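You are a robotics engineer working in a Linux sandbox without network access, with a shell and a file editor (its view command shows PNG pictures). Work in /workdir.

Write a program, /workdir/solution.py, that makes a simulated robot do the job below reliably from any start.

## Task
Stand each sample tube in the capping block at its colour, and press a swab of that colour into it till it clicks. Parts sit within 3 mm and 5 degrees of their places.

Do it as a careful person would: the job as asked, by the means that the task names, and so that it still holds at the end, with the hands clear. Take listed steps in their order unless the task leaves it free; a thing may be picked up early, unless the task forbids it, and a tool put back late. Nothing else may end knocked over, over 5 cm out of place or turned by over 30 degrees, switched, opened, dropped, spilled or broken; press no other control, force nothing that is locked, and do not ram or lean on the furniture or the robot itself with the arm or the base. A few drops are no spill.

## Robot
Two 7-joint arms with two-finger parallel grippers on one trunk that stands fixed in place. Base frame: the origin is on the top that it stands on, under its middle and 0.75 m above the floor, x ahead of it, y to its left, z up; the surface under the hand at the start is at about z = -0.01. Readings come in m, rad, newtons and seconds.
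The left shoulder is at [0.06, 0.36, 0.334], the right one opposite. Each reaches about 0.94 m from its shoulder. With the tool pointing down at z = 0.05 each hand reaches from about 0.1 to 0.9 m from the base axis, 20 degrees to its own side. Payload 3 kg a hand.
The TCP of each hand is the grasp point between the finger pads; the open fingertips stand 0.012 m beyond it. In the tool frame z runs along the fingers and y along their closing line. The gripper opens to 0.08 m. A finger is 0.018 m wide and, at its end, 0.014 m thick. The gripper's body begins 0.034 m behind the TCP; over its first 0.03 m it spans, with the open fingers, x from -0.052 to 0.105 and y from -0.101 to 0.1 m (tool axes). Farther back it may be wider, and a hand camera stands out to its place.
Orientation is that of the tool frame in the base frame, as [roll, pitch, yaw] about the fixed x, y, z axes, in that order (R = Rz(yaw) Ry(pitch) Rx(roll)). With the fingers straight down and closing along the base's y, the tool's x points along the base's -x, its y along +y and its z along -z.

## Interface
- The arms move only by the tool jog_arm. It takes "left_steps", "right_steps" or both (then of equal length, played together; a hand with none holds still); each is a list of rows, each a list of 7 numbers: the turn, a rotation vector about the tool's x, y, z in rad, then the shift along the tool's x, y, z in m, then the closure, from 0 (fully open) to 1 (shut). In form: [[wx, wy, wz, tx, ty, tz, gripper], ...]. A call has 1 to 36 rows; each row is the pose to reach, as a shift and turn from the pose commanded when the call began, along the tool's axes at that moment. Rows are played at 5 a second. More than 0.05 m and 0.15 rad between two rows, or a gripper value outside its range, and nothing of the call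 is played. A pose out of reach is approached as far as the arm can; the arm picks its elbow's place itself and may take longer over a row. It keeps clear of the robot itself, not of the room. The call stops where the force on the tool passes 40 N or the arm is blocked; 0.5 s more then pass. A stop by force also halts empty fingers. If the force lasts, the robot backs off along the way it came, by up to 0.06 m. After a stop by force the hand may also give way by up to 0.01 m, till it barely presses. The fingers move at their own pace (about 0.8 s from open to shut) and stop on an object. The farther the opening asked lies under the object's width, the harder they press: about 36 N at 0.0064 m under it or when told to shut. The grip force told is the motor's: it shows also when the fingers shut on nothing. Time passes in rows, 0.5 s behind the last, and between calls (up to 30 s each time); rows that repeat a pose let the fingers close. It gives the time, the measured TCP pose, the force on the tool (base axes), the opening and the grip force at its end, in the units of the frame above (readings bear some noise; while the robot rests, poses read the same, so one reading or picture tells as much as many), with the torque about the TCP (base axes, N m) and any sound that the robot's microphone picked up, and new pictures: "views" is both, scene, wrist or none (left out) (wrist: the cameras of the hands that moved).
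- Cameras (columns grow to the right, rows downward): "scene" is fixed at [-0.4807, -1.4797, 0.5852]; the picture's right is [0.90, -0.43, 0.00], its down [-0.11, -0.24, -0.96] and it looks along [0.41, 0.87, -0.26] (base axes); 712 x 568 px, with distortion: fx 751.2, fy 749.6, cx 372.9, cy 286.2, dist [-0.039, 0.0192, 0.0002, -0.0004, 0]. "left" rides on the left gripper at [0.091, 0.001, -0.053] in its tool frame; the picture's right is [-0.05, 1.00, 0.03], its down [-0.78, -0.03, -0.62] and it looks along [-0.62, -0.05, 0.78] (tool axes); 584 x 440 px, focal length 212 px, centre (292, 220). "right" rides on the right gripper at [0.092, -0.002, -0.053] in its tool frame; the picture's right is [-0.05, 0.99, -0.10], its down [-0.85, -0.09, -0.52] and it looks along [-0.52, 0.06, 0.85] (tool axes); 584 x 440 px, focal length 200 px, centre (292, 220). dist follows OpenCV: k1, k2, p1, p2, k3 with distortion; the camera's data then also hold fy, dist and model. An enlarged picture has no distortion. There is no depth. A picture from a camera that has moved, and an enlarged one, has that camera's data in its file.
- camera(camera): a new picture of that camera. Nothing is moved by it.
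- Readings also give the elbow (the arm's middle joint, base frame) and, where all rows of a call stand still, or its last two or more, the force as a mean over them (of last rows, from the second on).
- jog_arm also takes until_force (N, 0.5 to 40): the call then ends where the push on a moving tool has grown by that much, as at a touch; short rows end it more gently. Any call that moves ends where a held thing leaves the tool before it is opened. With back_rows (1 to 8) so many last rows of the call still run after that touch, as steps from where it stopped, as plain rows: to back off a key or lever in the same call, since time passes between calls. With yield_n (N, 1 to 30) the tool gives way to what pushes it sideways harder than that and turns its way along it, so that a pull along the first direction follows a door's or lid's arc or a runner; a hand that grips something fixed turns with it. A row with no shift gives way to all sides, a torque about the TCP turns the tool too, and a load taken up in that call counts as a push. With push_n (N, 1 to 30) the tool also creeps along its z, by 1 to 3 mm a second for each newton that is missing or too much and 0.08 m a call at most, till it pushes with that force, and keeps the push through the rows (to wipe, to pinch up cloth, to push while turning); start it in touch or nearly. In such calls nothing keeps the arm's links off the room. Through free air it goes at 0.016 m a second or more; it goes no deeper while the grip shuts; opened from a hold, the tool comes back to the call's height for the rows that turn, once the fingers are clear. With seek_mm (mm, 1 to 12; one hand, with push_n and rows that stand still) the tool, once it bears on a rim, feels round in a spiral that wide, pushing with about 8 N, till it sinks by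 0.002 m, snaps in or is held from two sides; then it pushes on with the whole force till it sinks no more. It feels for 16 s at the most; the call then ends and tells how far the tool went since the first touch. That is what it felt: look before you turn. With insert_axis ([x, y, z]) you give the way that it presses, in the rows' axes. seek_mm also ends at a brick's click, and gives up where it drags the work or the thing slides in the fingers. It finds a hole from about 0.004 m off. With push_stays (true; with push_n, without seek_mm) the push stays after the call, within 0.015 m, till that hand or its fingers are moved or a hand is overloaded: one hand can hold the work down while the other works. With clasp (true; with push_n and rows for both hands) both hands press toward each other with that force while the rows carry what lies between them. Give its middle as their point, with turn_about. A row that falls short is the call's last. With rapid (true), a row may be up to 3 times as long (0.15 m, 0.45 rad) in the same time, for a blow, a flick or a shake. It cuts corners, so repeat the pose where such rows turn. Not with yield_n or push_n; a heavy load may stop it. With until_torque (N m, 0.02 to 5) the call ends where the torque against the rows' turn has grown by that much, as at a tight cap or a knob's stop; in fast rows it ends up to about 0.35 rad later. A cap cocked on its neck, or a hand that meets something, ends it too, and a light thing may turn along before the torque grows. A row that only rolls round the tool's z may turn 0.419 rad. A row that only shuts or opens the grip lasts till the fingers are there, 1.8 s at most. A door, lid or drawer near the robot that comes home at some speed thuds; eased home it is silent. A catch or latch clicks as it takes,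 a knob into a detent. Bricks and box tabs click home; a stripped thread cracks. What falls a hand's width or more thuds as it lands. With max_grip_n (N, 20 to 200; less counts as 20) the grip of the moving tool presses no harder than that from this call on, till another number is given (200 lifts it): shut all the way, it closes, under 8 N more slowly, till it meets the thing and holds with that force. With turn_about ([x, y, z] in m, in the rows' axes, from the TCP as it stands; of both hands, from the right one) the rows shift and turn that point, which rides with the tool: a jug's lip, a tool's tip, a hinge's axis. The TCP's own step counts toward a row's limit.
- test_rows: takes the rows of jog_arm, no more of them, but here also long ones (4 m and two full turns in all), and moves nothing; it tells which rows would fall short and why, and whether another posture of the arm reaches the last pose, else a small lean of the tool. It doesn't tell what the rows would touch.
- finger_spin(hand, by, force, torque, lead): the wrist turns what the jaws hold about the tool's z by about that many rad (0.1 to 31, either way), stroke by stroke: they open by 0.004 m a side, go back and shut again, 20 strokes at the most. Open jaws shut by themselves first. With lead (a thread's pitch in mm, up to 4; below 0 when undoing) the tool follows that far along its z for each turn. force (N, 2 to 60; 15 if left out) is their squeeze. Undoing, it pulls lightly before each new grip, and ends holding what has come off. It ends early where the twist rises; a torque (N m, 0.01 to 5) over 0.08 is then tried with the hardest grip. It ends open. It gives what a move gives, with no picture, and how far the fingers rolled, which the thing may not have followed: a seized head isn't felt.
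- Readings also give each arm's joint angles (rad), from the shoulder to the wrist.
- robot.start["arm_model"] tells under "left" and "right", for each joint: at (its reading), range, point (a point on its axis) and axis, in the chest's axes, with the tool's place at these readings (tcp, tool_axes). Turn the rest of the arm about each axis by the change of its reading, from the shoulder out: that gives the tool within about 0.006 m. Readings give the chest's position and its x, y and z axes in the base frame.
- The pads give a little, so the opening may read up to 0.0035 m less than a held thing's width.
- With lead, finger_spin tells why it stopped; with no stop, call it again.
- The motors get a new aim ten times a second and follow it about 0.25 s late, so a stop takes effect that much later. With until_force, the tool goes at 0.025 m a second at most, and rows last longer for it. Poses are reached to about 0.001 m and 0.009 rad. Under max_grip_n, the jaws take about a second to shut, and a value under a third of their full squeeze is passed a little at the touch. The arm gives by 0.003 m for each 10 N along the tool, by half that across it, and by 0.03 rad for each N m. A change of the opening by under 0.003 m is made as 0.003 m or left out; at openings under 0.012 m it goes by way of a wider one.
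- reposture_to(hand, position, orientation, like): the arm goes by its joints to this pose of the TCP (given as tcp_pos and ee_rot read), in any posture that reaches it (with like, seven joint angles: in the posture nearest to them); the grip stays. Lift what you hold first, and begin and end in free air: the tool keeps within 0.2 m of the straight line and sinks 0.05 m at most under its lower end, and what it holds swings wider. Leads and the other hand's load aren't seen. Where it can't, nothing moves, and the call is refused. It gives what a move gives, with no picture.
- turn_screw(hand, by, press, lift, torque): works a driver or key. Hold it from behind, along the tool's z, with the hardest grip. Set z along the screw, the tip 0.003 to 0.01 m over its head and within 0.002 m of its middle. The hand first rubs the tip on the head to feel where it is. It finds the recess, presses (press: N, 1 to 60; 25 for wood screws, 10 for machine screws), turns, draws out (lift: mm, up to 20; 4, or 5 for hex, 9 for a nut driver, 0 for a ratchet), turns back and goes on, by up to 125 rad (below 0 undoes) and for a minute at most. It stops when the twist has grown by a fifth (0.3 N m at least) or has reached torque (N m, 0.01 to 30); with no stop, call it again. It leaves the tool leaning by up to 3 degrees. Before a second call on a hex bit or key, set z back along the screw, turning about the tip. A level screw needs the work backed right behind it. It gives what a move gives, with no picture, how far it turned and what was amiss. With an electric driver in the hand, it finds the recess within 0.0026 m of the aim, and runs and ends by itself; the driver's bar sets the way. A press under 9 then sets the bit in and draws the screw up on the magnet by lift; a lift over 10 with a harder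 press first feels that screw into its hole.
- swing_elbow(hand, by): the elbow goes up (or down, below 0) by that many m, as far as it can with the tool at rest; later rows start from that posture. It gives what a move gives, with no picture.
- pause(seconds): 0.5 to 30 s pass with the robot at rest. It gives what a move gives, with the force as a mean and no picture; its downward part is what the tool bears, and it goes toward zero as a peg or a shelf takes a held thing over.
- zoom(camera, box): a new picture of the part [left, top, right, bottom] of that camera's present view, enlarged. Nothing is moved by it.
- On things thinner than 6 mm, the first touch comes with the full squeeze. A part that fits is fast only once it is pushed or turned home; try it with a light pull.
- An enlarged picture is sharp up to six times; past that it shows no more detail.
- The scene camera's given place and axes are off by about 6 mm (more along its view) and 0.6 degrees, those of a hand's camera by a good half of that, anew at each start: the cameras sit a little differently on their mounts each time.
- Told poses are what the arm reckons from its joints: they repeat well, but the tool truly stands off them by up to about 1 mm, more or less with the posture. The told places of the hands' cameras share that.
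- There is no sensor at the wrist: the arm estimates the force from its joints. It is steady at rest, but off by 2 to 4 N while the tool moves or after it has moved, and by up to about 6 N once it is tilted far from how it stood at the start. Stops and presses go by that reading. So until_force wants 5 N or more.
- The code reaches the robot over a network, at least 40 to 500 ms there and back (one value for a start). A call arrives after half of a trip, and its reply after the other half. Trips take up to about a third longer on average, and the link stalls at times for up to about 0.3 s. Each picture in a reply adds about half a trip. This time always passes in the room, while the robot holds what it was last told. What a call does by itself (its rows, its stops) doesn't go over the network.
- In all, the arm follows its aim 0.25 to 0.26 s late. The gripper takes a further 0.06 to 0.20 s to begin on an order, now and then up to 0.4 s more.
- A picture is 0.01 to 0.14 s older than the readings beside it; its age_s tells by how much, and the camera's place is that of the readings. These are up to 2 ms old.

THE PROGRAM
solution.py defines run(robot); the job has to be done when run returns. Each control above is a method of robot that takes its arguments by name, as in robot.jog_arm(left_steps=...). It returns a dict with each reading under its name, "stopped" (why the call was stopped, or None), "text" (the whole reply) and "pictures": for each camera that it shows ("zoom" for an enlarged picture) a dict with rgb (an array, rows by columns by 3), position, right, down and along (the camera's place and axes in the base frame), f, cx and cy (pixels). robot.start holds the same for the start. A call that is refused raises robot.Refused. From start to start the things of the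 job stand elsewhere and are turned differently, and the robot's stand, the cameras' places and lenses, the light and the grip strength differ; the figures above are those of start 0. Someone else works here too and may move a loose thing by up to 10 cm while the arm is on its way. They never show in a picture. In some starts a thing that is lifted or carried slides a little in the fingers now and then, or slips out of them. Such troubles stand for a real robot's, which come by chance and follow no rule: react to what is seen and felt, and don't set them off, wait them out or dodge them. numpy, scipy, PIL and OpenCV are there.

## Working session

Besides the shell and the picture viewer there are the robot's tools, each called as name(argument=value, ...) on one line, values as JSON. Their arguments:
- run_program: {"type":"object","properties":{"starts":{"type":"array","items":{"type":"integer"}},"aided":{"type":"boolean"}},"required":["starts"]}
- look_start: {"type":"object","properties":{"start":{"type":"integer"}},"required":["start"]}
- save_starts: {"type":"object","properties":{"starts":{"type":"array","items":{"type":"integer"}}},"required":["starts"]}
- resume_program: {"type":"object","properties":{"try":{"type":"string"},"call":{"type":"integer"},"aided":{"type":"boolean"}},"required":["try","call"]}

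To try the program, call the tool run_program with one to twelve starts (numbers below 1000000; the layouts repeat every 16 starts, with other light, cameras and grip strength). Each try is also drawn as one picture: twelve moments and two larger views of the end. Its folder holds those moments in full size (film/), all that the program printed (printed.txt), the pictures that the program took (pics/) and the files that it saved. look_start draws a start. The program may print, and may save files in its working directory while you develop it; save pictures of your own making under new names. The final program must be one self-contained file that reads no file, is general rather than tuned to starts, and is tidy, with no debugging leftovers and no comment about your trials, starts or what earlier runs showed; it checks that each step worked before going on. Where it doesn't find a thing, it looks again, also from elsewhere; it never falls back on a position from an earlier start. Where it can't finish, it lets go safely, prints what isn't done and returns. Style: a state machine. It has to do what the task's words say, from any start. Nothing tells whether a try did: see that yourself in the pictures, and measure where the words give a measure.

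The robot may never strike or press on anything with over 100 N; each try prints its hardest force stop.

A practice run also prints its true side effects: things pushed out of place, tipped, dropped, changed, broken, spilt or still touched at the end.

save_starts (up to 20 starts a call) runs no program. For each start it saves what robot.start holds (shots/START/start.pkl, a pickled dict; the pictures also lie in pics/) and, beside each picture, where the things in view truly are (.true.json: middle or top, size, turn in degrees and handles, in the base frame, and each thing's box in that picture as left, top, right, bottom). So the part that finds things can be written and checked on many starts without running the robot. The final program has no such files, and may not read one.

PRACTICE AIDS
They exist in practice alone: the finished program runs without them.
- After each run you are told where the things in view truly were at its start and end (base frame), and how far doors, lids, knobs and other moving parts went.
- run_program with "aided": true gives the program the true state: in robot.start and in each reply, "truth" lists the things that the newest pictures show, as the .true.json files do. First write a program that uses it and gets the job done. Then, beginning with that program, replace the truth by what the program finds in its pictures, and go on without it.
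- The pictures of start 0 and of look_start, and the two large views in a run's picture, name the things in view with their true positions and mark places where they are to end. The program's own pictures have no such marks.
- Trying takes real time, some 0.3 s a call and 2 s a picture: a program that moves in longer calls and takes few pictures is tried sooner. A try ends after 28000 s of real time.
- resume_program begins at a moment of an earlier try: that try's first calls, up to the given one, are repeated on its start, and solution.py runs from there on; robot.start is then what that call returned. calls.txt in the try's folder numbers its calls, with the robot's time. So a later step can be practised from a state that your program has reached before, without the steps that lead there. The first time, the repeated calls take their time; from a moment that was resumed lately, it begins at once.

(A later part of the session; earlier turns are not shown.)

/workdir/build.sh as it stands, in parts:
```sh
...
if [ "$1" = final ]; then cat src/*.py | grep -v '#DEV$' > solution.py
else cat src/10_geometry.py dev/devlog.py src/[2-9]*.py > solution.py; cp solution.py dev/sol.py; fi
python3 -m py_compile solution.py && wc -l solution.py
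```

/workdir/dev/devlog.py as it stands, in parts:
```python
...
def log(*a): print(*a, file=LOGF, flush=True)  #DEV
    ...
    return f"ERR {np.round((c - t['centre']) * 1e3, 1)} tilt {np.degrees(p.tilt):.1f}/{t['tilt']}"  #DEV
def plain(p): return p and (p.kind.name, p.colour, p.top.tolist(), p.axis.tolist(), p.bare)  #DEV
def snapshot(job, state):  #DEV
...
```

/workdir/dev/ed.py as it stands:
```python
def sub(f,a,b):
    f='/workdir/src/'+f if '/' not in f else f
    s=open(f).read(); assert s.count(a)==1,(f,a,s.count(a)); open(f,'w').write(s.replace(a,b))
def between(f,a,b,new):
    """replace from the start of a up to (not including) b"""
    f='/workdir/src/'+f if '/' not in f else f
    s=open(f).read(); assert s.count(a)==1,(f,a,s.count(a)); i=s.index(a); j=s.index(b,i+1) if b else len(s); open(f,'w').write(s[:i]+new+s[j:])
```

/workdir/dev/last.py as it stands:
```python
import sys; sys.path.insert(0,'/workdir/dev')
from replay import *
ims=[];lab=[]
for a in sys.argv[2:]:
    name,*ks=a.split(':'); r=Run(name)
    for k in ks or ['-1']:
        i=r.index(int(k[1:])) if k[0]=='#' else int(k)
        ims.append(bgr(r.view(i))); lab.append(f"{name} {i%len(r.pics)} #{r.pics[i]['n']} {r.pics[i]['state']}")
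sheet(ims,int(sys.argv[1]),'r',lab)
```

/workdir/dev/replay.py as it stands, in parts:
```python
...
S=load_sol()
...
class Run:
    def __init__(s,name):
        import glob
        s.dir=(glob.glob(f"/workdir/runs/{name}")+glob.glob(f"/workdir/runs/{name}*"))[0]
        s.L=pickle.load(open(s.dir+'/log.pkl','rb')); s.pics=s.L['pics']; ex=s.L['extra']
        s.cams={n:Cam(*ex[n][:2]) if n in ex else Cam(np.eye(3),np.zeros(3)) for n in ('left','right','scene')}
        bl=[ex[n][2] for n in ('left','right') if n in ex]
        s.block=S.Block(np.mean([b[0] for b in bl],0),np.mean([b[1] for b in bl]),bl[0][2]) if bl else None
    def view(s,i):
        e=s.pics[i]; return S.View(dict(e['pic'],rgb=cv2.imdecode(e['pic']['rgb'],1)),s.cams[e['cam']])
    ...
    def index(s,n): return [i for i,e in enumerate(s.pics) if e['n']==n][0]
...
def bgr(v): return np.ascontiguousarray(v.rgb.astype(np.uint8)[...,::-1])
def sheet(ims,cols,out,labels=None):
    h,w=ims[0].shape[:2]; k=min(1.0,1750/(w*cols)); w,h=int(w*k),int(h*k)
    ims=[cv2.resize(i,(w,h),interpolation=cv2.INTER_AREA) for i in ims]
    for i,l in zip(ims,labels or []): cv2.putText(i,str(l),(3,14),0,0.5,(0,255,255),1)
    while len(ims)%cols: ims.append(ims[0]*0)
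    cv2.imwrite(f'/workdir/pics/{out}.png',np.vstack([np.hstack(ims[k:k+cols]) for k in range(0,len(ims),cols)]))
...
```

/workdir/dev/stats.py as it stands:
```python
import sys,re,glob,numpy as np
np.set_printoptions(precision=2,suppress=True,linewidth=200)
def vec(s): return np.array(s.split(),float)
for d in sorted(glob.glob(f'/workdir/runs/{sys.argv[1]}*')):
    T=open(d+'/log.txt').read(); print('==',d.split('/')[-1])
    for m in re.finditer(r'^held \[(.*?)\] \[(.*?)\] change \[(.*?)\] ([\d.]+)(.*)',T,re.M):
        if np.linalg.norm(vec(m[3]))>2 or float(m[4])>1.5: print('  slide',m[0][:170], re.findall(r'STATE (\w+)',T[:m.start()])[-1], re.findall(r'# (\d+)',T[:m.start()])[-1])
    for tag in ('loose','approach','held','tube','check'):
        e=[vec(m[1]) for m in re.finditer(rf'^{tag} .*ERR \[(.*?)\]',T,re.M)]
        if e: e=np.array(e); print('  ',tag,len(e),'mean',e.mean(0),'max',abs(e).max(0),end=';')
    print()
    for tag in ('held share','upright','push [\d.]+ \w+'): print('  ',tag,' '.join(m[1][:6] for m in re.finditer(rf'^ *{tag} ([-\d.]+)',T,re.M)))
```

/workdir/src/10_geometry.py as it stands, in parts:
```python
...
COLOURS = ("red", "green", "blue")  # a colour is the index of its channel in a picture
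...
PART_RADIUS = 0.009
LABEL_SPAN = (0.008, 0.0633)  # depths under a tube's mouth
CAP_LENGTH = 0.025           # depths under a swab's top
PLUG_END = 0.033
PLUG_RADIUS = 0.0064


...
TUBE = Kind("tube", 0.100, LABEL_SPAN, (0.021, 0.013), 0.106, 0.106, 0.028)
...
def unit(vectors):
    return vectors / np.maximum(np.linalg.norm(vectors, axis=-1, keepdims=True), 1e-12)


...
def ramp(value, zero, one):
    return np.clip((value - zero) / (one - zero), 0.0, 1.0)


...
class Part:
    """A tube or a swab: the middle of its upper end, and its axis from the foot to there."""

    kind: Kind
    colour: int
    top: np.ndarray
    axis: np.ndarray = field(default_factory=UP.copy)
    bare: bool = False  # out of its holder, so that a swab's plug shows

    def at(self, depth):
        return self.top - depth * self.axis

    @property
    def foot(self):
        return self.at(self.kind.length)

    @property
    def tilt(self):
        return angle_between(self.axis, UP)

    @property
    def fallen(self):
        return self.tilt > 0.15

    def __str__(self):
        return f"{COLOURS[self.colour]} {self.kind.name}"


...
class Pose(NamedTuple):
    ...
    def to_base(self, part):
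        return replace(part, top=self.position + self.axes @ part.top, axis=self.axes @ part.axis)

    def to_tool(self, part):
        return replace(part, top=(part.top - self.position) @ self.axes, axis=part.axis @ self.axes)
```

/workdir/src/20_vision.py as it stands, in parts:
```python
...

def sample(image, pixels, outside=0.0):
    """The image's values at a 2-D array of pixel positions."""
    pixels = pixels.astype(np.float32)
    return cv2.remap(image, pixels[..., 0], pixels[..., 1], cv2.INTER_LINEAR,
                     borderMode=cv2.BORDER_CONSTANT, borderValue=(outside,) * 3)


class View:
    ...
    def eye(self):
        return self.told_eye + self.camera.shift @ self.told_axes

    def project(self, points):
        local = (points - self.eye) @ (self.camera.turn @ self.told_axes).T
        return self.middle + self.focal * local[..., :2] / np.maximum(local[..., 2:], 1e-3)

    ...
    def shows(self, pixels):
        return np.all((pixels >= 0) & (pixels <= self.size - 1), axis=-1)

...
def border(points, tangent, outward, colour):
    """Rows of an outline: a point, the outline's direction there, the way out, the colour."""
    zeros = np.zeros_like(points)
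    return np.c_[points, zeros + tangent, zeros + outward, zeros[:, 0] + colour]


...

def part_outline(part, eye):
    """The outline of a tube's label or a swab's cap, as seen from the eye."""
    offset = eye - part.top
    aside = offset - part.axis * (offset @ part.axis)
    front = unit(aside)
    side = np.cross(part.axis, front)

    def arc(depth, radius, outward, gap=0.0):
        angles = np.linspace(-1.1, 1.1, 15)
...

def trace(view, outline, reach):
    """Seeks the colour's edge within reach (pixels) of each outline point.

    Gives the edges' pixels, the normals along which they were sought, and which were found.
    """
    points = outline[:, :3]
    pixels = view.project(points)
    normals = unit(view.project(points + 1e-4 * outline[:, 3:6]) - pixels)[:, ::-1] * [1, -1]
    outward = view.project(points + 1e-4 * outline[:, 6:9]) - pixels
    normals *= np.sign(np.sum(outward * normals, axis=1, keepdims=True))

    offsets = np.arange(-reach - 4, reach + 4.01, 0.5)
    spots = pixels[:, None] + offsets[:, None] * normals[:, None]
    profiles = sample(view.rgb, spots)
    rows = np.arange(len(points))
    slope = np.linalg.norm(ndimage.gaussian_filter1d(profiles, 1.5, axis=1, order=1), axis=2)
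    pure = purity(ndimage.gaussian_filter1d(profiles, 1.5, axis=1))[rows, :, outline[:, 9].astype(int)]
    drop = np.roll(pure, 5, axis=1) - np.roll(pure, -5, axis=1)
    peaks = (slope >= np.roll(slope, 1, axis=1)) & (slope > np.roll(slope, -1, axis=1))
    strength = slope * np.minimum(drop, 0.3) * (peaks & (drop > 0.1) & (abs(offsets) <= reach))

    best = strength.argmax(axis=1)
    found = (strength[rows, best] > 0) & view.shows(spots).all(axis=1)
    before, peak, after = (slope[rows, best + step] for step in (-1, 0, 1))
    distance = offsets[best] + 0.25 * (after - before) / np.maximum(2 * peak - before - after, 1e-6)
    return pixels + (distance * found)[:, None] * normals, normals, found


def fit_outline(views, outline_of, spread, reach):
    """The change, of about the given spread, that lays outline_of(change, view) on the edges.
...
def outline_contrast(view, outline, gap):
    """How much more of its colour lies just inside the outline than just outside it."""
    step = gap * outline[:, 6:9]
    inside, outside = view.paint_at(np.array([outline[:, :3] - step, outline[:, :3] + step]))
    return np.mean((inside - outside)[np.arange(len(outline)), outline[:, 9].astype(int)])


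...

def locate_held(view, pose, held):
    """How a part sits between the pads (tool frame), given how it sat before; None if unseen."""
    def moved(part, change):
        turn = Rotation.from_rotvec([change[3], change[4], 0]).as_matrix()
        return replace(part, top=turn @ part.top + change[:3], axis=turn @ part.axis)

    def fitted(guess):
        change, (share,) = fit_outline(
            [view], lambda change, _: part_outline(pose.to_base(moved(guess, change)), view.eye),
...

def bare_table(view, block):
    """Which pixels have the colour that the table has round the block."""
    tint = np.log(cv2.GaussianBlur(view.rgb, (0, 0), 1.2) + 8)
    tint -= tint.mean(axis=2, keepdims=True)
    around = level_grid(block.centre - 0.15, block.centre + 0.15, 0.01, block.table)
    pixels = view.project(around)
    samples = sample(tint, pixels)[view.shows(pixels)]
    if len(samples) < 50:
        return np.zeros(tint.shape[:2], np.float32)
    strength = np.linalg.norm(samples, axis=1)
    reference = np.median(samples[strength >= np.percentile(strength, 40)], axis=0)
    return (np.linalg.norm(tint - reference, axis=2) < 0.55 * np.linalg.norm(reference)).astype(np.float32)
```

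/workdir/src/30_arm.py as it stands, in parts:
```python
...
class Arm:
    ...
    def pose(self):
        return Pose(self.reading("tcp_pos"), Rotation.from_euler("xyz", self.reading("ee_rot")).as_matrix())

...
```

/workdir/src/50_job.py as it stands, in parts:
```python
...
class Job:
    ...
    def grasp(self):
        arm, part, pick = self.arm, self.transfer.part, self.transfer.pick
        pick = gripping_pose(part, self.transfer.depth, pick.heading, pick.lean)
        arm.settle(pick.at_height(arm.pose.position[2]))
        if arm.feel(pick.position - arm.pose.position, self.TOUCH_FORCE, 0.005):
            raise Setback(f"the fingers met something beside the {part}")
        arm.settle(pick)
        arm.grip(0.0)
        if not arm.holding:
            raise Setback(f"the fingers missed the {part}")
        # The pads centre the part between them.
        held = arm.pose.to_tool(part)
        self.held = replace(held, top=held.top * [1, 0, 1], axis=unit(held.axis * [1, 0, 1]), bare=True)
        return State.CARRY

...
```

```bash
cd /workdir; cat > dev/tail.sh <<'E'
#!/bin/bash
# tail.sh RUN N : compact tail of the log
tail -$2 /workdir/runs/$1/log.txt | sed -E 's/ q \[[^]]*\]//; s/the force on the tool changed by as much as was asked[^)]*/UF/; s/the commanded pose[^)]*//; s/jog_arm //; s/stopped in //' | grep -v zoom | cut -c1-${3:-260}
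E
chmod +x dev/tail.sh; for s in 1 2 8 9 13; do echo == $s; grep ^option runs/014_start$s/log.txt | tail -1; n=$(tac runs/014_start$s/log.txt | grep -n -m1 '^tube' | cut -d: -f1); dev/tail.sh 014_start$s $((n+2)) | grep -v 'STATE\|upright'; done; python3 dev/last.py 3 014_start1 014_start2 014_start8 014_start9 014_start13 014_start2:-2
```

```text
== 1
option right red swab 0 0.88 [ 0.7119  1.2524  0.1137 -0.3797  0.2793] [ 0.6121  1.3074  0.1173 -0.4348  0.2794]
held [-1.3555 -0.0092 -9.5585] [-0.2689  0.0016 -0.9632] change [ 0.6863 -0.2292  0.2641] 0.13 ERR [ 0.  -0.   0.9] tilt 0.3/0
tube [-0.0004 -0.0004 -0.    ] [0.0033 0.0024 1.    ] ERR [ 0.1 -0.7  0.5] tilt 0.2/0
  # 258 right 414.6 [0.2187, 0.2338, 0.1175] F [1.0, -3.9, 10.2] w 0.0176 39.8 {'until_force': 30.0} [('right hand out of reach, approached as far as the arm can', "row 21 (row 21: the arm would meet the robot's body; short by 0.004 m and 0.0 rad)"), ('heard',
push 30.0 False 0.8 True
  # 259 right 415.8 [0.2187, 0.2339, 0.1175] F [1.1, -3.7, 10.2] w 0.0176 39.5 {'until_force': 34.0} [('right hand out of reach, approached as far as the arm can', "row 3 (row 3: the arm would meet the robot's body; short by 0.003 m and 0.0 rad)")]
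push 34.0 False 0.8 True
  # 260 right 433.4 [0.2181, 0.2353, 0.1173] F [2.7, -5.2, 8.5] w 0.0176 39.9 {'push_n': 14.0, 'seek_mm': 3, 'insert_axis': [0.2753944551081661, 0.0024923962883744016, 0.9613280824236946]} [('right hand out of reach, approached as far as the arm can', "row 1, 
  # 261 right 434.8 [0.2179, 0.2353, 0.1173] F [2.3, -3.4, 8.5] w 0.0176 40.1 {'until_force': 34.0} [('right hand out of reach, approached as far as the arm can', "row 4 (row 4: the arm would meet the robot's body; short by 0.004 m and 0.0 rad)")]
push 34.0 False 0.6 True
SETBACK PRESS_SWAB the red swab did not click
== 2
option right blue swab 4 0.02 [ 0.4077  1.356   0.108  -0.1342  0.    ] [0.564  1.2046 0.111  0.0171 0.0003]
held [ 3.3738 -0.1621 -3.4417] [ 0.3437  0.0069 -0.939 ] change [ 4.6227 -0.4456 -0.5392] 5.82 ERR [ 5.4 14.2 -7.1] tilt 5.9/14
tube [ 0.0001 -0.0004  0.    ] [0.003  0.0018 1.    ] ERR [-0.   0.3  1.1] tilt 0.2/0
  # 281 right 572.2 [0.2624, 0.167, 0.1352] F [-0.3, -1.6, 0.1] w 0.0177 33.9 {} [('stops so far', '2, the hardest at 41 N')]
  # 282 right 578.5 [0.2636, 0.1713, 0.1138] F [-1.9, 0.5, 23.6] w 0.0177 34.0 {'until_force': 30.0} [('stops so far', '2, the hardest at 41 N')]
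  held share 0.15
  held share 0.26
  held share 0.39
held [  9.0407   0.1295 -13.3192] [ 0.0564  0.0051 -0.9984] change [ 5.667   0.2916 -9.8775] 16.87 ERR [ 3.8  9.6 -5.2] tilt 17.0/40
push 30.0 False 7.4 False
  # 284 right 584.0 [0.2655, 0.1745, 0.1011] F [-0.7, -2.0, 0.8] w 0.0177 34.1 {'until_force': 34.0} [('stops so far', '3, the hardest at 41 N'), ('row 19 (right hand)', 'the force on the tool passed its limit at 41 N (the readings are from after the stop); )]
  held share 0.17
  held share 0.37
  held share 0.33
SETBACK PRESS_SWAB the blue swab is not to be seen in the fingers
== 8
option left blue swab 4 0.01 [ 0.5461 -1.5586  0.115  -0.0122  0.    ] [ 0.367  -1.1477  0.1187 -0.074  -0.0002]
held [-6.3167 -0.3626 -0.5059] [ 0.2031 -0.0037 -0.9791] change [-0.8101 -0.3759  0.4299] 0.34 ERR [  5.3 -14.1 -12.8] tilt 0.7/11
tube [-0.0015  0.0018 -0.    ] [-0.0013  0.0116  0.9999] ERR [-0.4  0.7  0.1] tilt 0.7/1
  # 262 left 508.7 [0.2077, 0.0328, 0.1458] F [2.3, 1.2, 0.9] w 0.0178 26.0 {} []
  # 263 left 514.5 [0.2104, 0.028, 0.1291] F [1.8, -1.1, 2.5] w 0.0178 25.2 {'until_force': 30.0} [('row 25 (left hand)', "UF)]
push 30.0 True -1.4 False
  # 264 left 517.8 [0.2131, 0.0217, 0.1261] F [3.2, -6.2, 28.7] w 0.0178 26.0 {'until_force': 34.0} []
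  held share 0.33
  held share 0.22
  held share 0.35
SETBACK PRESS_SWAB the blue swab is not to be seen in the fingers
== 9
option right blue swab 1 0.04 [ 0.6434  0.9859  0.1083 -0.2878  0.    ] [0.6425 1.1899 0.112  0.0319 0.0001]
held [  0.9213  -0.2694 -12.1303] [ 0.0007 -0.0034 -1.    ] change [ 0.4898 -0.0235 -0.1383] 0.16 ERR [ 1.  -0.5  0.7] tilt 0.3/0
tube [ 0.0003 -0.0001 -0.    ] [-0.0016 -0.0008  1.    ] ERR [ 0.3 -0.3  0.1] tilt 0.1/0
  # 232 right 489.1 [0.2999, 0.24, 0.1117] F [0.8, -2.5, 31.4] w 0.0179 29.6 {'until_force': 30.0} [('heard', 'snap'), ('stops so far', '1, the hardest at 42 N')]
push 30.0 False 0.8 True
  # 233 right 493.1 [0.3011, 0.2417, 0.0985] F [1.1, -0.1, 36.5] w 0.0179 29.5 {'until_force': 34.0} [('stops so far', '1, the hardest at 42 N')]
  held share 0.15
  held share 0.3
  held share 0.28
SETBACK PRESS_SWAB the blue swab is not to be seen in the fingers
== 13
option right red swab 0 0.52 [0.3694 1.4443 0.1114 0.9992 0.1396] [0.6997 1.2949 0.1149 0.974  0.1397]
held [ -0.6791  -0.081  -10.5145] [-0.1232 -0.0034 -0.9924] change [0.1951 0.4138 0.0293] 0.33 ERR [0.3 0.5 0.3] tilt 0.4/0
tube [-0.0001  0.0002  0.0001] [0.0039 0.0056 1.    ] ERR [ 0.2  0.1 -0.2] tilt 0.4/0
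  # 262 right 529.6 [0.2523, 0.3166, 0.1146] F [-0.1, -3.3, 24.9] w 0.0178 22.7 {'until_force': 30.0} [('heard', 'snap')]
push 30.0 False 0.4 True
  # 263 right 533.4 [0.251, 0.3167, 0.0973] F [-2.1, -4.3, 23.3] w 0.0177 23.0 {'until_force': 34.0} []
  held share 0.11
  held share 0.22
  held share 0.44
held [ -7.6712   0.0346 -22.6962] [ 0.0798 -0.0031 -0.9968] change [ -6.9921   0.1157 -12.1818] 11.66 ERR [-10.6  14.1  -2.9] tilt 12.5/2
push 34.0 False -3.9 True
  # 265 right 551.8 [0.2496, 0.3122, 0.0962] F [-0.4, 1.8, 7.4] w 0.0175 23.2 {'push_n': 14.0, 'seek_mm': 3, 'insert_axis': [0.1375624048859627, 0.0035584909429220574, 0.9904867096050306]} [('the right tool went since the first touch', [-0.0012, -0.0043, -0.00
  # 266 right 554.8 [0.2507, 0.3135, 0.0964] F [0.5, -2.5, 27.9] w 0.0175 22.8 {'until_force': 34.0} []
  held share 0.35
  held share 0.44
  held share 0.39
held [ -7.5501   0.0879 -24.5943] [ 0.0752 -0.0035 -0.9972] change [ 0.1211  0.0533 -1.898 ] 0.26 ERR [-10.1  12.6  -2. ] tilt 12.0/0
push 34.0 False -3.0 True
SETBACK PRESS_SWAB the red swab did not click
```

View /workdir/pics/r.png

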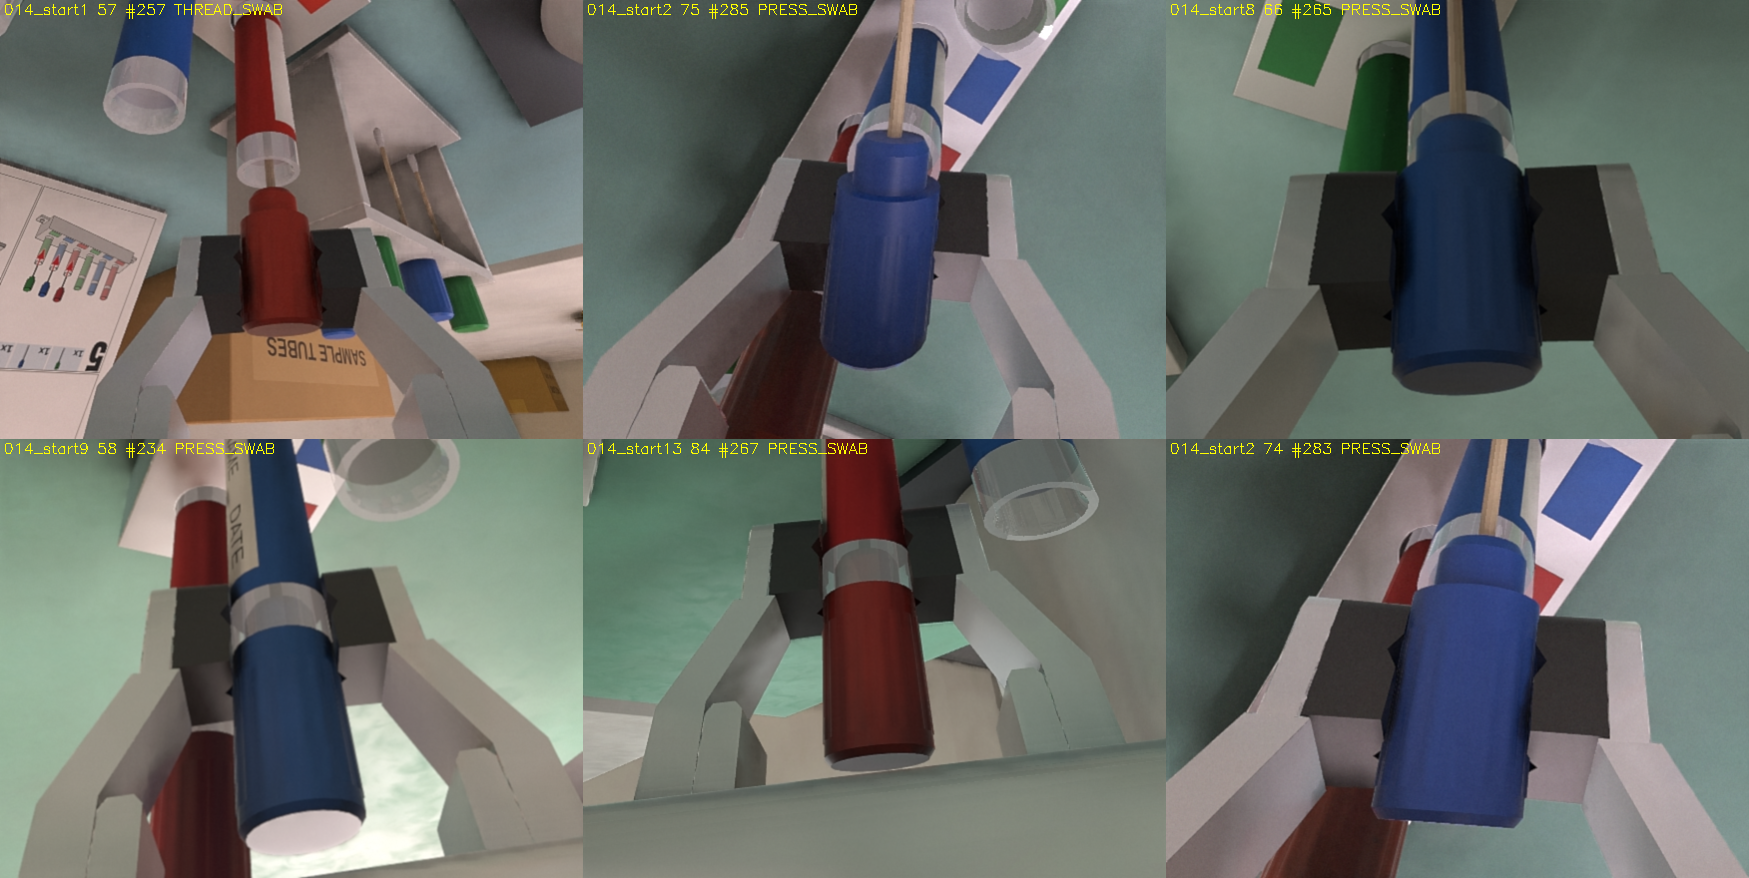

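```bash
cd /workdir && for s in 2 8; do echo == $s; n=$(tac runs/014_start$s/log.txt | grep -n -m1 '^STATE CARRY' | cut -d: -f1); dev/tail.sh 014_start$s $((n+1)) 170| grep -v 'STATE\|upright' | head -19; done; for s in 2 9; do echo == $s;  dev/tail.sh 014_start$s 2000 330 | grep -B1 'passed its limit' | head -6; done; python3 dev/stats.py 014 | grep '==\|slide' | cut -c1-180; python3 dev/last.py 2 014_start2:-4:-3 014_start8:-3:-2
```

```text
== 2
  # 274 right 555.4 [0.1472, 0.0382, 0.1072] F [-0.6, 0.0, 1.1] w 0.0179 34.0 {} [('stops so far', '2, the hardest at 41 N')]
  # 275 right 557.6 [0.1468, 0.0382, 0.1347] F [-2.4, -1.7, -1.3] w 0.0179 34.8 {} [('stops so far', '2, the hardest at 41 N')]
  # 276 right 560.9 [0.2619, 0.1668, 0.2647] F [-2.3, -1.5, 0.0] w 0.0179 33.7 {} [('stops so far', '2, the hardest at 41 N')]
  held share 0.37
  held share 0.37
  held share 0.48
held [-1.2489  0.2834 -2.9025] [ 0.2468  0.006  -0.9691] change [-1.4693  0.2834  7.9022] 14.24 ERR [ 6.1 14.7 -5.7] tilt 14.3/0
  # 278 right 563.6 [0.2613, 0.1639, 0.2659] F [-1.3, -2.0, 0.2] w 0.0179 33.5 {} [('stops so far', '2, the hardest at 41 N')]
  # 279 right 569.9 [0.2609, 0.1643, 0.1354] F [0.3, -0.4, 2.5] w 0.0179 33.7 {'until_force': 7.0} [('stops so far', '2, the hardest at 41 N')]
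  held share 0.37
  held share 0.37
  held share 0.43
held [ 3.3738 -0.1621 -3.4417] [ 0.3437  0.0069 -0.939 ] change [ 4.6227 -0.4456 -0.5392] 5.82 ERR [ 5.4 14.2 -7.1] tilt 5.9/14
tube [ 0.0001 -0.0004  0.    ] [0.003  0.0018 1.    ] ERR [-0.   0.3  1.1] tilt 0.2/0
  # 281 right 572.2 [0.2624, 0.167, 0.1352] F [-0.3, -1.6, 0.1] w 0.0177 33.9 {} [('stops so far', '2, the hardest at 41 N')]
  # 282 right 578.5 [0.2636, 0.1713, 0.1138] F [-1.9, 0.5, 23.6] w 0.0177 34.0 {'until_force': 30.0} [('stops so far', '2, the hardest at 41 N')]
  held share 0.15
  held share 0.26
  held share 0.39
== 8
  # 255 left 492.8 [0.0656, -0.1867, 0.1142] F [0.8, 0.9, 0.4] w 0.0178 25.7 {} []
  # 256 left 494.9 [0.0655, -0.1862, 0.1429] F [1.8, 0.7, -0.6] w 0.0178 25.9 {} []
  # 257 left 498.6 [0.2111, 0.025, 0.2647] F [2.4, -1.5, 1.3] w 0.0178 25.9 {} []
  held share 0.33
  held share 0.33
  held share 0.39
held [-5.5066  0.0133 -0.9358] [ 0.1972 -0.0039 -0.9803] change [-5.5279  0.0133 10.6016] 11.16 ERR [  6.  -15.   -9.4] tilt 11.1/0
  # 259 left 501.0 [0.2095, 0.0303, 0.2659] F [0.7, 0.3, 0.7] w 0.0178 26.0 {} []
  # 260 left 506.7 [0.2094, 0.0306, 0.1459] F [2.4, 1.0, 0.5] w 0.0178 26.6 {'until_force': 7.0} []
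  held share 0.44
  held share 0.39
  held share 0.41
held [-6.3167 -0.3626 -0.5059] [ 0.2031 -0.0037 -0.9791] change [-0.8101 -0.3759  0.4299] 0.34 ERR [  5.3 -14.1 -12.8] tilt 0.7/11
tube [-0.0015  0.0018 -0.    ] [-0.0013  0.0116  0.9999] ERR [-0.4  0.7  0.1] tilt 0.7/1
  # 262 left 508.7 [0.2077, 0.0328, 0.1458] F [2.3, 1.2, 0.9] w 0.0178 26.0 {} []
  # 263 left 514.5 [0.2104, 0.028, 0.1291] F [1.8, -1.1, 2.5] w 0.0178 25.2 {'until_force': 30.0} [('row 25 (left hand)', "UF)]
push 30.0 True -1.4 False
  # 264 left 517.8 [0.2131, 0.0217, 0.1261] F [3.2, -6.2, 28.7] w 0.0178 26.0 {'until_force': 34.0} []
  held share 0.33
== 2
push 30.0 False -0.1 True
  # 245 right 502.2 [0.3219, 0.2273, 0.1108] F [0.5, -0.1, 1.9] w 0.0177 34.4 {'until_force': 34.0} [('stops so far', '1, the hardest at 41 N'), ('row 8 (right hand)', 'the force on the tool passed its limit at 41 N (the readings are from after the stop); )]
--
push 30.0 False -0.3 True
  # 265 right 542.4 [0.2923, 0.1987, 0.1106] F [-0.5, -1.3, 1.2] w 0.0177 34.2 {'until_force': 34.0} [('stops so far', '2, the hardest at 41 N'), ('row 6 (right hand)', 'the force on the tool passed its limit at 40 N (the readings are from after the stop); )]
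--
== 9
push 30.0 False 0.5 True
  # 212 right 446.0 [0.3296, 0.2706, 0.1114] F [2.5, -0.5, 4.1] w 0.0177 29.1 {'until_force': 34.0} [('stops so far', '1, the hardest at 42 N'), ('row 9 (right hand)', 'the force on the tool passed its limit at 42 N (the readings are from after the stop); )]
== 014_start1
== 014_start11
  slide held [ 2.5678  0.573  -5.5301] [ 0.4931  0.0034 -0.8699] change [-1.9582  0.573   1.5893] 0.72 ERR [-0.5  0.1 -1.9] tilt 0.8/0 THREAD_SWAB 296
== 014_start13
  slide held [ -7.6712   0.0346 -22.6962] [ 0.0798 -0.0031 -0.9968] change [ -6.9921   0.1157 -12.1818] 11.66 ERR [-10.6  14.1  -2.9] tilt 12.5/2 PRESS_SWAB 264
== 014_start2
  slide held [  0.3247   0.1386 -10.2927] [ 0.051   0.0022 -0.9987] change [0.638  0.1386 0.4742] 2.86 ERR [ 0.9  2.5 -0.3] tilt 2.9/0 THREAD_SWAB 205
  slide held [-1.2489  0.2834 -2.9025] [ 0.2468  0.006  -0.9691] change [-1.4693  0.2834  7.9022] 14.24 ERR [ 6.1 14.7 -5.7] tilt 14.3/0 THREAD_SWAB 277
  slide held [ 3.3738 -0.1621 -3.4417] [ 0.3437  0.0069 -0.939 ] change [ 4.6227 -0.4456 -0.5392] 5.82 ERR [ 5.4 14.2 -7.1] tilt 5.9/14 THREAD_SWAB 280
  slide held [  9.0407   0.1295 -13.3192] [ 0.0564  0.0051 -0.9984] change [ 5.667   0.2916 -9.8775] 16.87 ERR [ 3.8  9.6 -5.2] tilt 17.0/40 PRESS_SWAB 283
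== 014_start3
  slide held [-0.3226  0.0798 -0.2653] [-0.0011  0.002  -1.    ] change [-0.0021  0.0798 10.9218] 0.12 ERR [ 0.3 -0.5  0.3] tilt 0.4/0 THREAD_SWAB 210
== 014_start6
== 014_start8
  slide held [-5.5066  0.0133 -0.9358] [ 0.1972 -0.0039 -0.9803] change [-5.5279  0.0133 10.6016] 11.16 ERR [  6.  -15.   -9.4] tilt 11.1/0 THREAD_SWAB 258
== 014_start9/workdir/dev/stats.py:12: SyntaxWarning: invalid escape sequence '\d'
  for tag in ('held share','upright','push [\d.]+ \w+'): print('  ',tag,' '.join(m[1][:6] for m in re.finditer(rf'^ *{tag} ([-\d.]+)',T,re.M)))
```

View /workdir/pics/r.png

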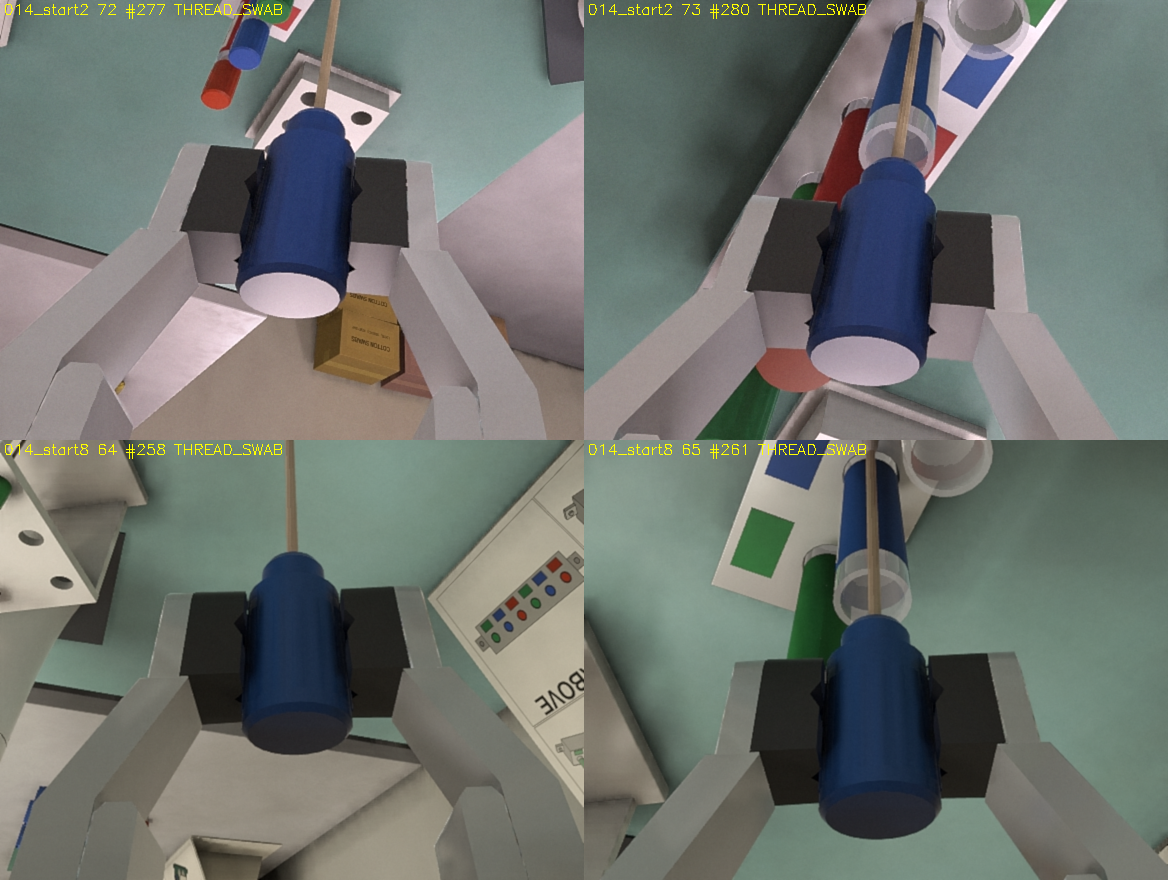

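```bash
cd /workdir && python3 - <<'E'
import sys; sys.path.insert(0,'dev')
from ed import *
sub('10_geometry.py','''PLUG_RADIUS = 0.0064
''','''STICK_END = 0.097
PLUG_RADIUS = 0.0064
''')
sub('10_geometry.py','''    bare: bool = False  # out of its holder, so that a swab's plug shows
''','')
between('20_vision.py','def part_outline','\n\ndef trace','''def part_outline(part, eye, gripped=False):
    """The outline of a tube's label or a swab's cap, as seen from the eye."""
    offset = eye - part.top
    aside = offset - part.axis * (offset @ part.axis)
    front = unit(aside)
    side = np.cross(part.axis, front)

    def arc(depth, radius, outward, gap=0.0):
        angles = np.linspace(-1.1, 1.1, 15)
        angles = angles[abs(angles) >= gap, None]
        spokes = np.cos(angles) * front + np.sin(angles) * side
        tangents = np.cos(angles) * side - np.sin(angles) * front
        return border(part.at(depth) + radius * spokes, tangents, outward * part.axis, part.colour)

    def flanks(depths, radius=PART_RADIUS):
        graze = min(radius / np.linalg.norm(aside), 1.0)
        normals = [graze * front + sign * np.sqrt(1 - graze ** 2) * side for sign in (1, -1)]
        return [border(part.at(depths[:, None]) + radius * normal, part.axis, normal, part.colour)
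                for normal in normals]

    if part.kind is TUBE:
        # Only the label's two ends are coloured all round; between them it has a white field.
        upper, lower = LABEL_SPAN
        band = np.linspace(0.001, 0.003, 3)
        return np.vstack([arc(upper, PART_RADIUS, 1), arc(lower, PART_RADIUS, -1),
                          *flanks(np.r_[upper + band, lower - band])])
    plug = [arc(CAP_LENGTH, PART_RADIUS, -1, gap=0.9), arc(PLUG_END - 0.0015, PLUG_RADIUS, -1)]
    if gripped:
        # So near the camera the cap's top may glare, and its sides mirror the pads.
        return np.vstack([*plug, *flanks(CAP_LENGTH - np.array([0.0005, 0.0015]))])
    bevel = 0.0005
    crown = arc(bevel, np.copysign(PART_RADIUS - bevel, -(offset @ part.axis)), 1)
    lower_end = plug if part.fallen else [arc(CAP_LENGTH, PART_RADIUS, -1)]
    return np.vstack([crown, *lower_end, *flanks(np.linspace(0.003, CAP_LENGTH - 0.002, 10))])
''')
between('20_vision.py','def locate_held','def bare_table','''def stick_end(view, swab):
    """The pixel at which a swab's wooden stick meets its cotton, or None where that is unclear."""
    depths = np.arange(PLUG_END + 0.008, STICK_END + 0.07, 0.0005)
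    side = unit(np.cross(swab.axis, view.eye - swab.top))
    slants = np.linspace(-0.03, 0.03, 25)[:, None, None]
    pixels = view.project(swab.at(depths[:, None]) + slants * (depths[:, None] - 0.01) * side)
    tints = sample(tint_of(view.rgb, 0.8), pixels)
    wood = np.median(tints[10:15, :24], axis=(0, 1))
    likeness = 1 - 2 * ramp(np.linalg.norm(tints - wood, axis=2), 0.05, 0.2)
    runs = ndimage.uniform_filter1d(np.cumsum(likeness, axis=1), 3, axis=0)
    # The stick ends at the first marked drop; other sticks may lie in line beyond it.
    runs[np.logical_or.accumulate(runs < np.maximum.accumulate(runs, axis=1) - 8, axis=1)] = 0
    line, end = np.unravel_index(runs.argmax(), runs.shape)
    log("  stick", round(runs[line, end] / (end + 1), 2), line, round(depths[end], 4))  #DEV
    clear = runs[line, end] > max(0.5 * end, 25) and view.shows(pixels[line, min(end + 10, len(depths) - 1)])
    return pixels[line, end] if clear and end < len(depths) - 10 else None


def regripped(held, change):
    """The held part (tool frame) slid along itself, shifted in x and y, and turned about x and y."""
    turn = Rotation.from_rotvec([change[3], change[4], 0]).as_matrix()
    return replace(held, top=turn @ held.at(change[0]) + (change[1], change[2], 0), axis=turn @ held.axis)


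def locate_held(view, pose, held):
    """How a part sits between the pads (tool frame), given how it sat before; None if unseen."""
    def outline(part, change):
        return part_outline(pose.to_base(regripped(part, change)), view.eye, gripped=True)

    slides = np.arange(-0.016, 0.03, 0.001)
    for shifts, turns in (([0], [0]), ([-0.004, 0, 0.004], np.arange(-0.4, 0.41, 0.08))):
        guess = regripped(held, max(itertools.product(slides, shifts, [0], [0], turns),
                                    key=lambda change: outline_contrast(view, outline(held, change), 0.0015)))
        spread = (0.002, 0.0005, 0.0005, 0.004, 0.01) if held.kind is TUBE else (0.002, 0.0002, 0.0005, 0.002, 0.002)
        change, (share,) = fit_outline([view], lambda change, _: outline(guess, change), spread, 0.002)
        log("  held share", round(share, 2))  #DEV
        if share > 0.5:
            return regripped(guess, change)
    return None


def aim_of_swab(view, pose, held):
    """The held swab (tool frame) turned so that its stick ends where the view shows it, or None."""
    def pixels(change):
        swab = pose.to_base(regripped(held, (change[0], 0, 0, 0, change[1])))
        return view.project(np.array([swab.at(PLUG_END), swab.at(STICK_END)]))

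    end = stick_end(view, pose.to_base(held))
    if end is None:
        return None
    seen = np.array([pixels(np.zeros(2))[0], end])
    slide, turn = least_squares(lambda change: (pixels(change) - seen).ravel(), np.zeros(2), x_scale=(0.001, 0.01)).x
    return regripped(held, (slide, 0, 0, 0, turn))


''')
sub('20_vision.py','''    tint = np.log(cv2.GaussianBlur(view.rgb, (0, 0), 1.2) + 8)
    tint -= tint.mean(axis=2, keepdims=True)
''','''    tint = tint_of(view.rgb, 1.2)
''')
sub('20_vision.py','''def sample(image''','''def tint_of(rgb, blur):
    """Each pixel's colour without its brightness."""
    levels = np.log(cv2.GaussianBlur(rgb, (0, 0), blur) + 8)
    return levels - levels.mean(axis=2, keepdims=True)


def sample(image''')
sub('50_job.py',', bare=True)',')')
sub('dev/devlog.py',', p.bare)',')')
E
./build.sh dev; cat > dev/t_held.py <<'E'
import sys,re,glob,time; sys.path.insert(0,'/workdir/dev')
from replay import *
from dataclasses import replace
msgs=[]; S.log=lambda *a: msgs.append(' '.join(map(str,a[1:])))
bad=[];lab=[]
for name in sys.argv[1:]:
  for d in sorted(glob.glob(f'/workdir/runs/{name}*')):
    r=Run(d.split('/')[-1]); out=[]
    for i,e in enumerate(r.pics):
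        if e['state']!='THREAD_SWAB': continue
        P=r.pose(i); v=r.view(i)
        t=min([t for t in e['truth'] if 'capped' in t['name']],key=lambda t:np.linalg.norm(np.array(t['centre'])+[0,0,.05]-P.position))
        if t['tilt']>1: continue
        true=P.to_tool(S.Part(S.SWAB,S.COLOURS.index(t['name'].split()[0]),np.array(t['centre'])+[0,0,.055]))
        true=replace(true,top=true.top*[1,0,1],axis=S.unit(true.axis*[1,0,1])); msgs.clear()
        h=S.locate_held(v,P,true); s='NONE'
        if h:
            s=f"dz {(h.top-true.top)[2]*1e3:.1f}"
            if P.position[2]>0.2 and v.shows(v.project(P.to_base(true).foot)):
                g=S.regripped(true,(0,0,0,0,0.15)); g=S.locate_held(v,P,g); g=g and S.aim_of_swab(v,P,g); s+=f" tip {(g.foot-true.foot)[0]*1e3:.1f}" if g else ' NOTIP'
        if 'NO' in s or abs((h.top-true.top)[2])>0.002: bad.append(bgr(v)); lab.append(f'{d[-12:]} {i} {s}')
        out.append(f"{s} ({'; '.join(msgs)})")
    print(d.split('/')[-1],' | '.join(out))
if bad: sheet(bad[:9],3,'r',lab)
print(len(bad),'bad')
E
python3 dev/t_held.py 011_start7 012 014
```

```text
1447 solution.py
011_start7 dz -1.7 tip -0.8 (1.0; 0.74; 1.0 15 0.0795) | dz -0.8 (0.91)
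012_start0 
012_start14 dz 0.0 tip -1.7 (1.0; 0.78; 0.99 14 0.079) | dz 0.3 (0.91) | dz -0.4 tip 6.9 (0.91; 0.74; 0.83 17 0.0855) | dz -0.5 (0.87)
012_start3 dz -0.0 tip -1.9 (0.87; 0.65; 0.99 16 0.081) | dz -1.4 (0.74) | dz 0.2 tip -1.3 (0.96; 0.7; 0.99 17 0.0815)
012_start4 dz 0.6 tip 8.8 (0.78; 0.61; 0.85 20 0.0915) | dz -0.1 (0.78) | dz 0.9 tip 8.9 (0.7; 0.57; 0.83 18 0.0915)
012_start6 dz 0.1 tip -2.5 (0.65; 0.57; 0.99 13 0.084) | dz -0.4 (0.52) | dz -0.9 tip -2.2 (0.78; 0.57; 0.99 13 0.0815) | dz -0.5 (0.83) | dz -0.8 tip -2.2 (0.91; 0.61; 0.99 12 0.0815) | dz 0.1 (0.78) | dz -0.2 tip 0.8 (0.78; 0.52; 0.96 11 0.084) | dz -0.8 (0.74) | dz -0.7 tip -0.6 (0.96; 0.7; 0.98 13 0.081)
012_start9 
014_start1 dz 0.1 (0.57) | dz 0.1 (0.57)
014_start11 dz 1.8 (0.52) | dz 1.5 (0.57) | dz 0.3 (0.65) | dz 1.2 (0.78) | dz 0.9 (0.83) | dz 1.3 (0.91) | dz 0.6 (0.83) | dz 1.7 (0.74) | dz 1.4 (0.74) | dz 1.5 (0.83) | dz 1.3 tip 0.0 (0.65; 0.52; 0.93 14 0.075) | dz 0.9 (0.7)
014_start13 dz 0.9 (0.61) | dz 0.7 (0.57)
014_start2 dz -0.8 (0.7) | dz 0.4 (0.91) | dz 0.5 (1.0) | dz -0.9 (0.52) | dz 0.0 (0.61) | dz -0.6 (0.61) | dz -0.2 (0.65) | dz -0.6 (0.61)
014_start3 dz 0.4 (0.96) | dz -0.4 (0.96) | dz 1.0 (0.7) | dz 0.4 (0.83) | dz -0.5 (0.57) | dz -0.7 (0.65) | dz -0.6 (0.57) | dz -0.6 (0.61) | dz -1.6 (0.91) | dz -0.8 (0.96) | dz -1.1 (0.91) | dz 0.2 (0.83)
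014_start6 dz -0.8 (0.7) | dz -1.3 (0.7) | dz -1.3 (0.74) | dz -0.7 (0.65) | dz -0.5 (0.78) | dz -0.7 (0.78) | dz -0.6 (0.52) | dz -0.2 (0.74) | dz 0.0 (0.61) | dz -0.3 (0.7) | dz -1.6 (0.87) | dz -1.4 (0.83)
014_start8 dz 1.1 (0.83) | dz 0.8 (0.83) | dz -0.3 (0.65) | dz 0.2 (0.91) | dz 1.2 (0.78) | dz 0.2 (0.74) | dz 7.6 (0.39; 0.65)
014_start9 dz 0.1 (0.57) | dz -0.8 (0.61) | dz -1.0 (0.52) | dz -0.5 (0.65)
1 bad
```

```bash
cd /workdir && cat > dev/t_held2.py <<'E'
import sys,re,glob,time; sys.path.insert(0,'/workdir/dev')
from replay import *
from dataclasses import replace
ims=[]
for name,k in (('014_start8',6),('014_start2',3),('014_start9',2),('014_start1',0),('014_start11',0)):
    r=Run(name); i=[i for i,e in enumerate(r.pics) if e['state']=='THREAD_SWAB'][k if name!='014_start8' else -2]; e=r.pics[i]
    P=r.pose(i); v=r.view(i)
    t=min([t for t in e['truth'] if 'capped' in t['name']],key=lambda t:np.linalg.norm(np.array(t['centre'])+[0,0,.05]-P.position))
    h=P.to_tool(S.Part(S.SWAB,S.COLOURS.index(t['name'].split()[0]),np.array(t['centre'])+[0,0,.055])); h=replace(h,top=h.top*[1,0,1])
    o=lambda c,_:S.part_outline(P.to_base(S.regripped(h,c)),v.eye,True)
    c,sh=S.fit_outline([v],o,(0.002, 0.0002, 0.0005, 0.002, 0.002),0.002); O=o(c,0); px,n,f=S.trace(v,O,6)
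    im=cv2.resize(bgr(v),None,fx=3,fy=3,interpolation=cv2.INTER_CUBIC)
    for u in v.project(O[:,:3]): cv2.circle(im,tuple(int(round(x*3+1)) for x in u),1,(0,255,255),-1)
    for u in px[f]: cv2.circle(im,tuple(int(round(x*3+1)) for x in u),2,(255,255,255),1)
    c=(v.project(O[:,:3]).mean(0)*3).astype(int); ims.append(im[c[1]-100:,c[0]-175:][:300,:350].copy())
sheet(ims,5,'r')
E
python3 dev/t_held2.py
```

```text
(no output)
```

View /workdir/pics/r.png

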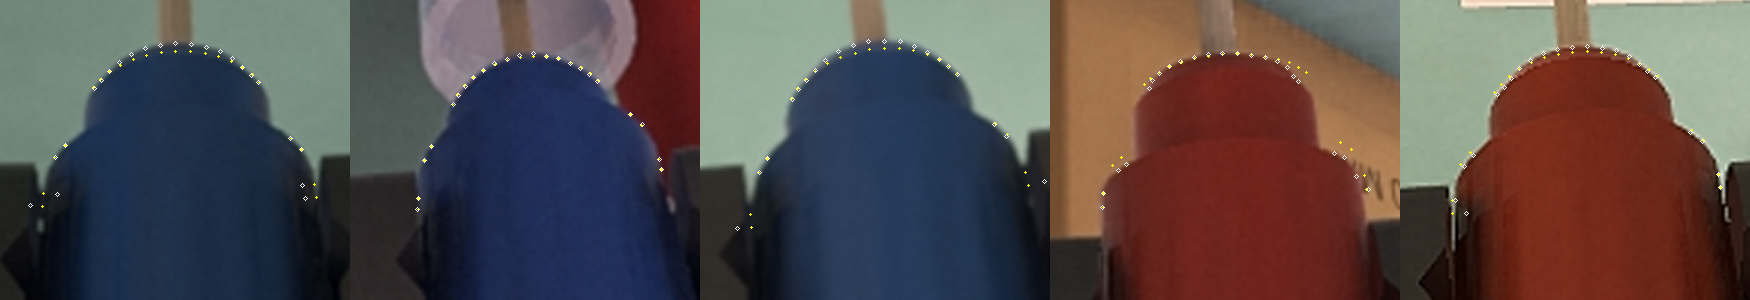

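```bash
cd /workdir && cat > dev/t_stick.py <<'E'
import sys,re,glob,time; sys.path.insert(0,'/workdir/dev')
from replay import *
from dataclasses import replace
for name in sys.argv[1:]:
  for d in sorted(glob.glob(f'/workdir/runs/{name}*')):
    r=Run(d.split('/')[-1]); k=0
    for i,e in enumerate(r.pics):
        if e['state']!='THREAD_SWAB': continue
        P=r.pose(i); v=r.view(i)
        t=min([t for t in e['truth'] if 'capped' in t['name']],key=lambda t:np.linalg.norm(np.array(t['centre'])+[0,0,.05]-P.position))
        s=S.Part(S.SWAB,0,np.array(t['centre'])+[0,0,.055])
        if t['tilt']>1 or P.position[2]<0.2 or not v.shows(v.project(s.foot)): continue
        k+=1
        if k>2: break
        depths=np.arange(0.041,0.125,0.001); side=S.unit(np.cross(s.axis,v.eye-s.top)); sl=np.linspace(-.03,.03,25)[:,None,None]
        px=v.project(s.at(depths[:,None])+sl*(depths[:,None]-.01)*side); T=S.sample(S.tint_of(v.rgb,0.8),px); L=np.log(S.sample(v.rgb,px).mean(2)+8)
        w=np.median(T[10:15,:12],axis=(0,1)); D=np.linalg.norm(T-w,axis=2); j=D[:,:54].sum(1).argmin()
        ix=[5,20,35,48,53,56,59,62,66,70,78]
        print(d[-11:],w.round(2),'warm',((T[j,ix,0]-T[j,ix,2]-w[0]+w[2])*100).round().astype(int),'lum',((L[j,ix]-L[j,:12].mean())*100).round().astype(int))
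E
python3 dev/t_stick.py 011_start7 012 014_start11
```

```text
/011_start7 [ 0.15  0.03 -0.18] warm [  0   0  -1  -1  -4 -30 -35 -35 -36 -37 -44] lum [  0  -4 -14 -10  -9  34  33  32  30  36 -31]
012_start14 [ 0.18 -0.   -0.18] warm [  1  -1  -4  -3  -6 -23 -30 -30 -29 -29 -40] lum [ -3   5   7   9   8  27  37  38  34  32 -50]
012_start14 [ 0.12 -0.01 -0.11] warm [  1   1   1   0  -2 -14 -19 -17 -17 -16 -30] lum [  9  10  10  12  11  22  28  27  23  20 -39]
/012_start3 [ 0.18  0.04 -0.21] warm [  1   1  -2  -2  -4 -31 -40 -40 -40 -42 -65] lum [  3   1   2   7   7  33  41  42  39  36 -40]
/012_start3 [ 0.16  0.04 -0.2 ] warm [  2  -2  -2  -4  -3 -19 -34 -35 -35 -25  73] lum [  1   3  -1  -1  -3   0  25  24  23  25 -11]
/012_start4 [ 0.16  0.03 -0.19] warm [  0   1  -1  -1  -3 -13 -20 -20 -19 -27 -42] lum [ 1  2  3  3  4  9 22 21 17 18 14]
/012_start4 [ 0.14  0.03 -0.17] warm [  0   0  -1  -2  -1  -9 -19 -19 -19 -20 -39] lum [  1   0   8  11   3   3  25  27  25  22 -34]
/012_start6 [ 0.19 -0.02 -0.17] warm [  2   0   0  -3  -3 -26 -28 -28 -28 -35 -48] lum [ -1   3   3   3   3  32  32  32  28   4 -31]
/012_start6 [ 0.16 -0.01 -0.15] warm [  0   0   1  -1  -9 -24 -25 -26 -26 -35 -43] lum [ -1   1   3   6   4  25  25  27  24 -35 -48]
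014_start11 [-0.09  0.27 -0.17] warm [-12   7  10  17  17  17  19  19  20  21  -8] lum [   3  -27  -39   58   58   55   51   49   44   37 -237]
```

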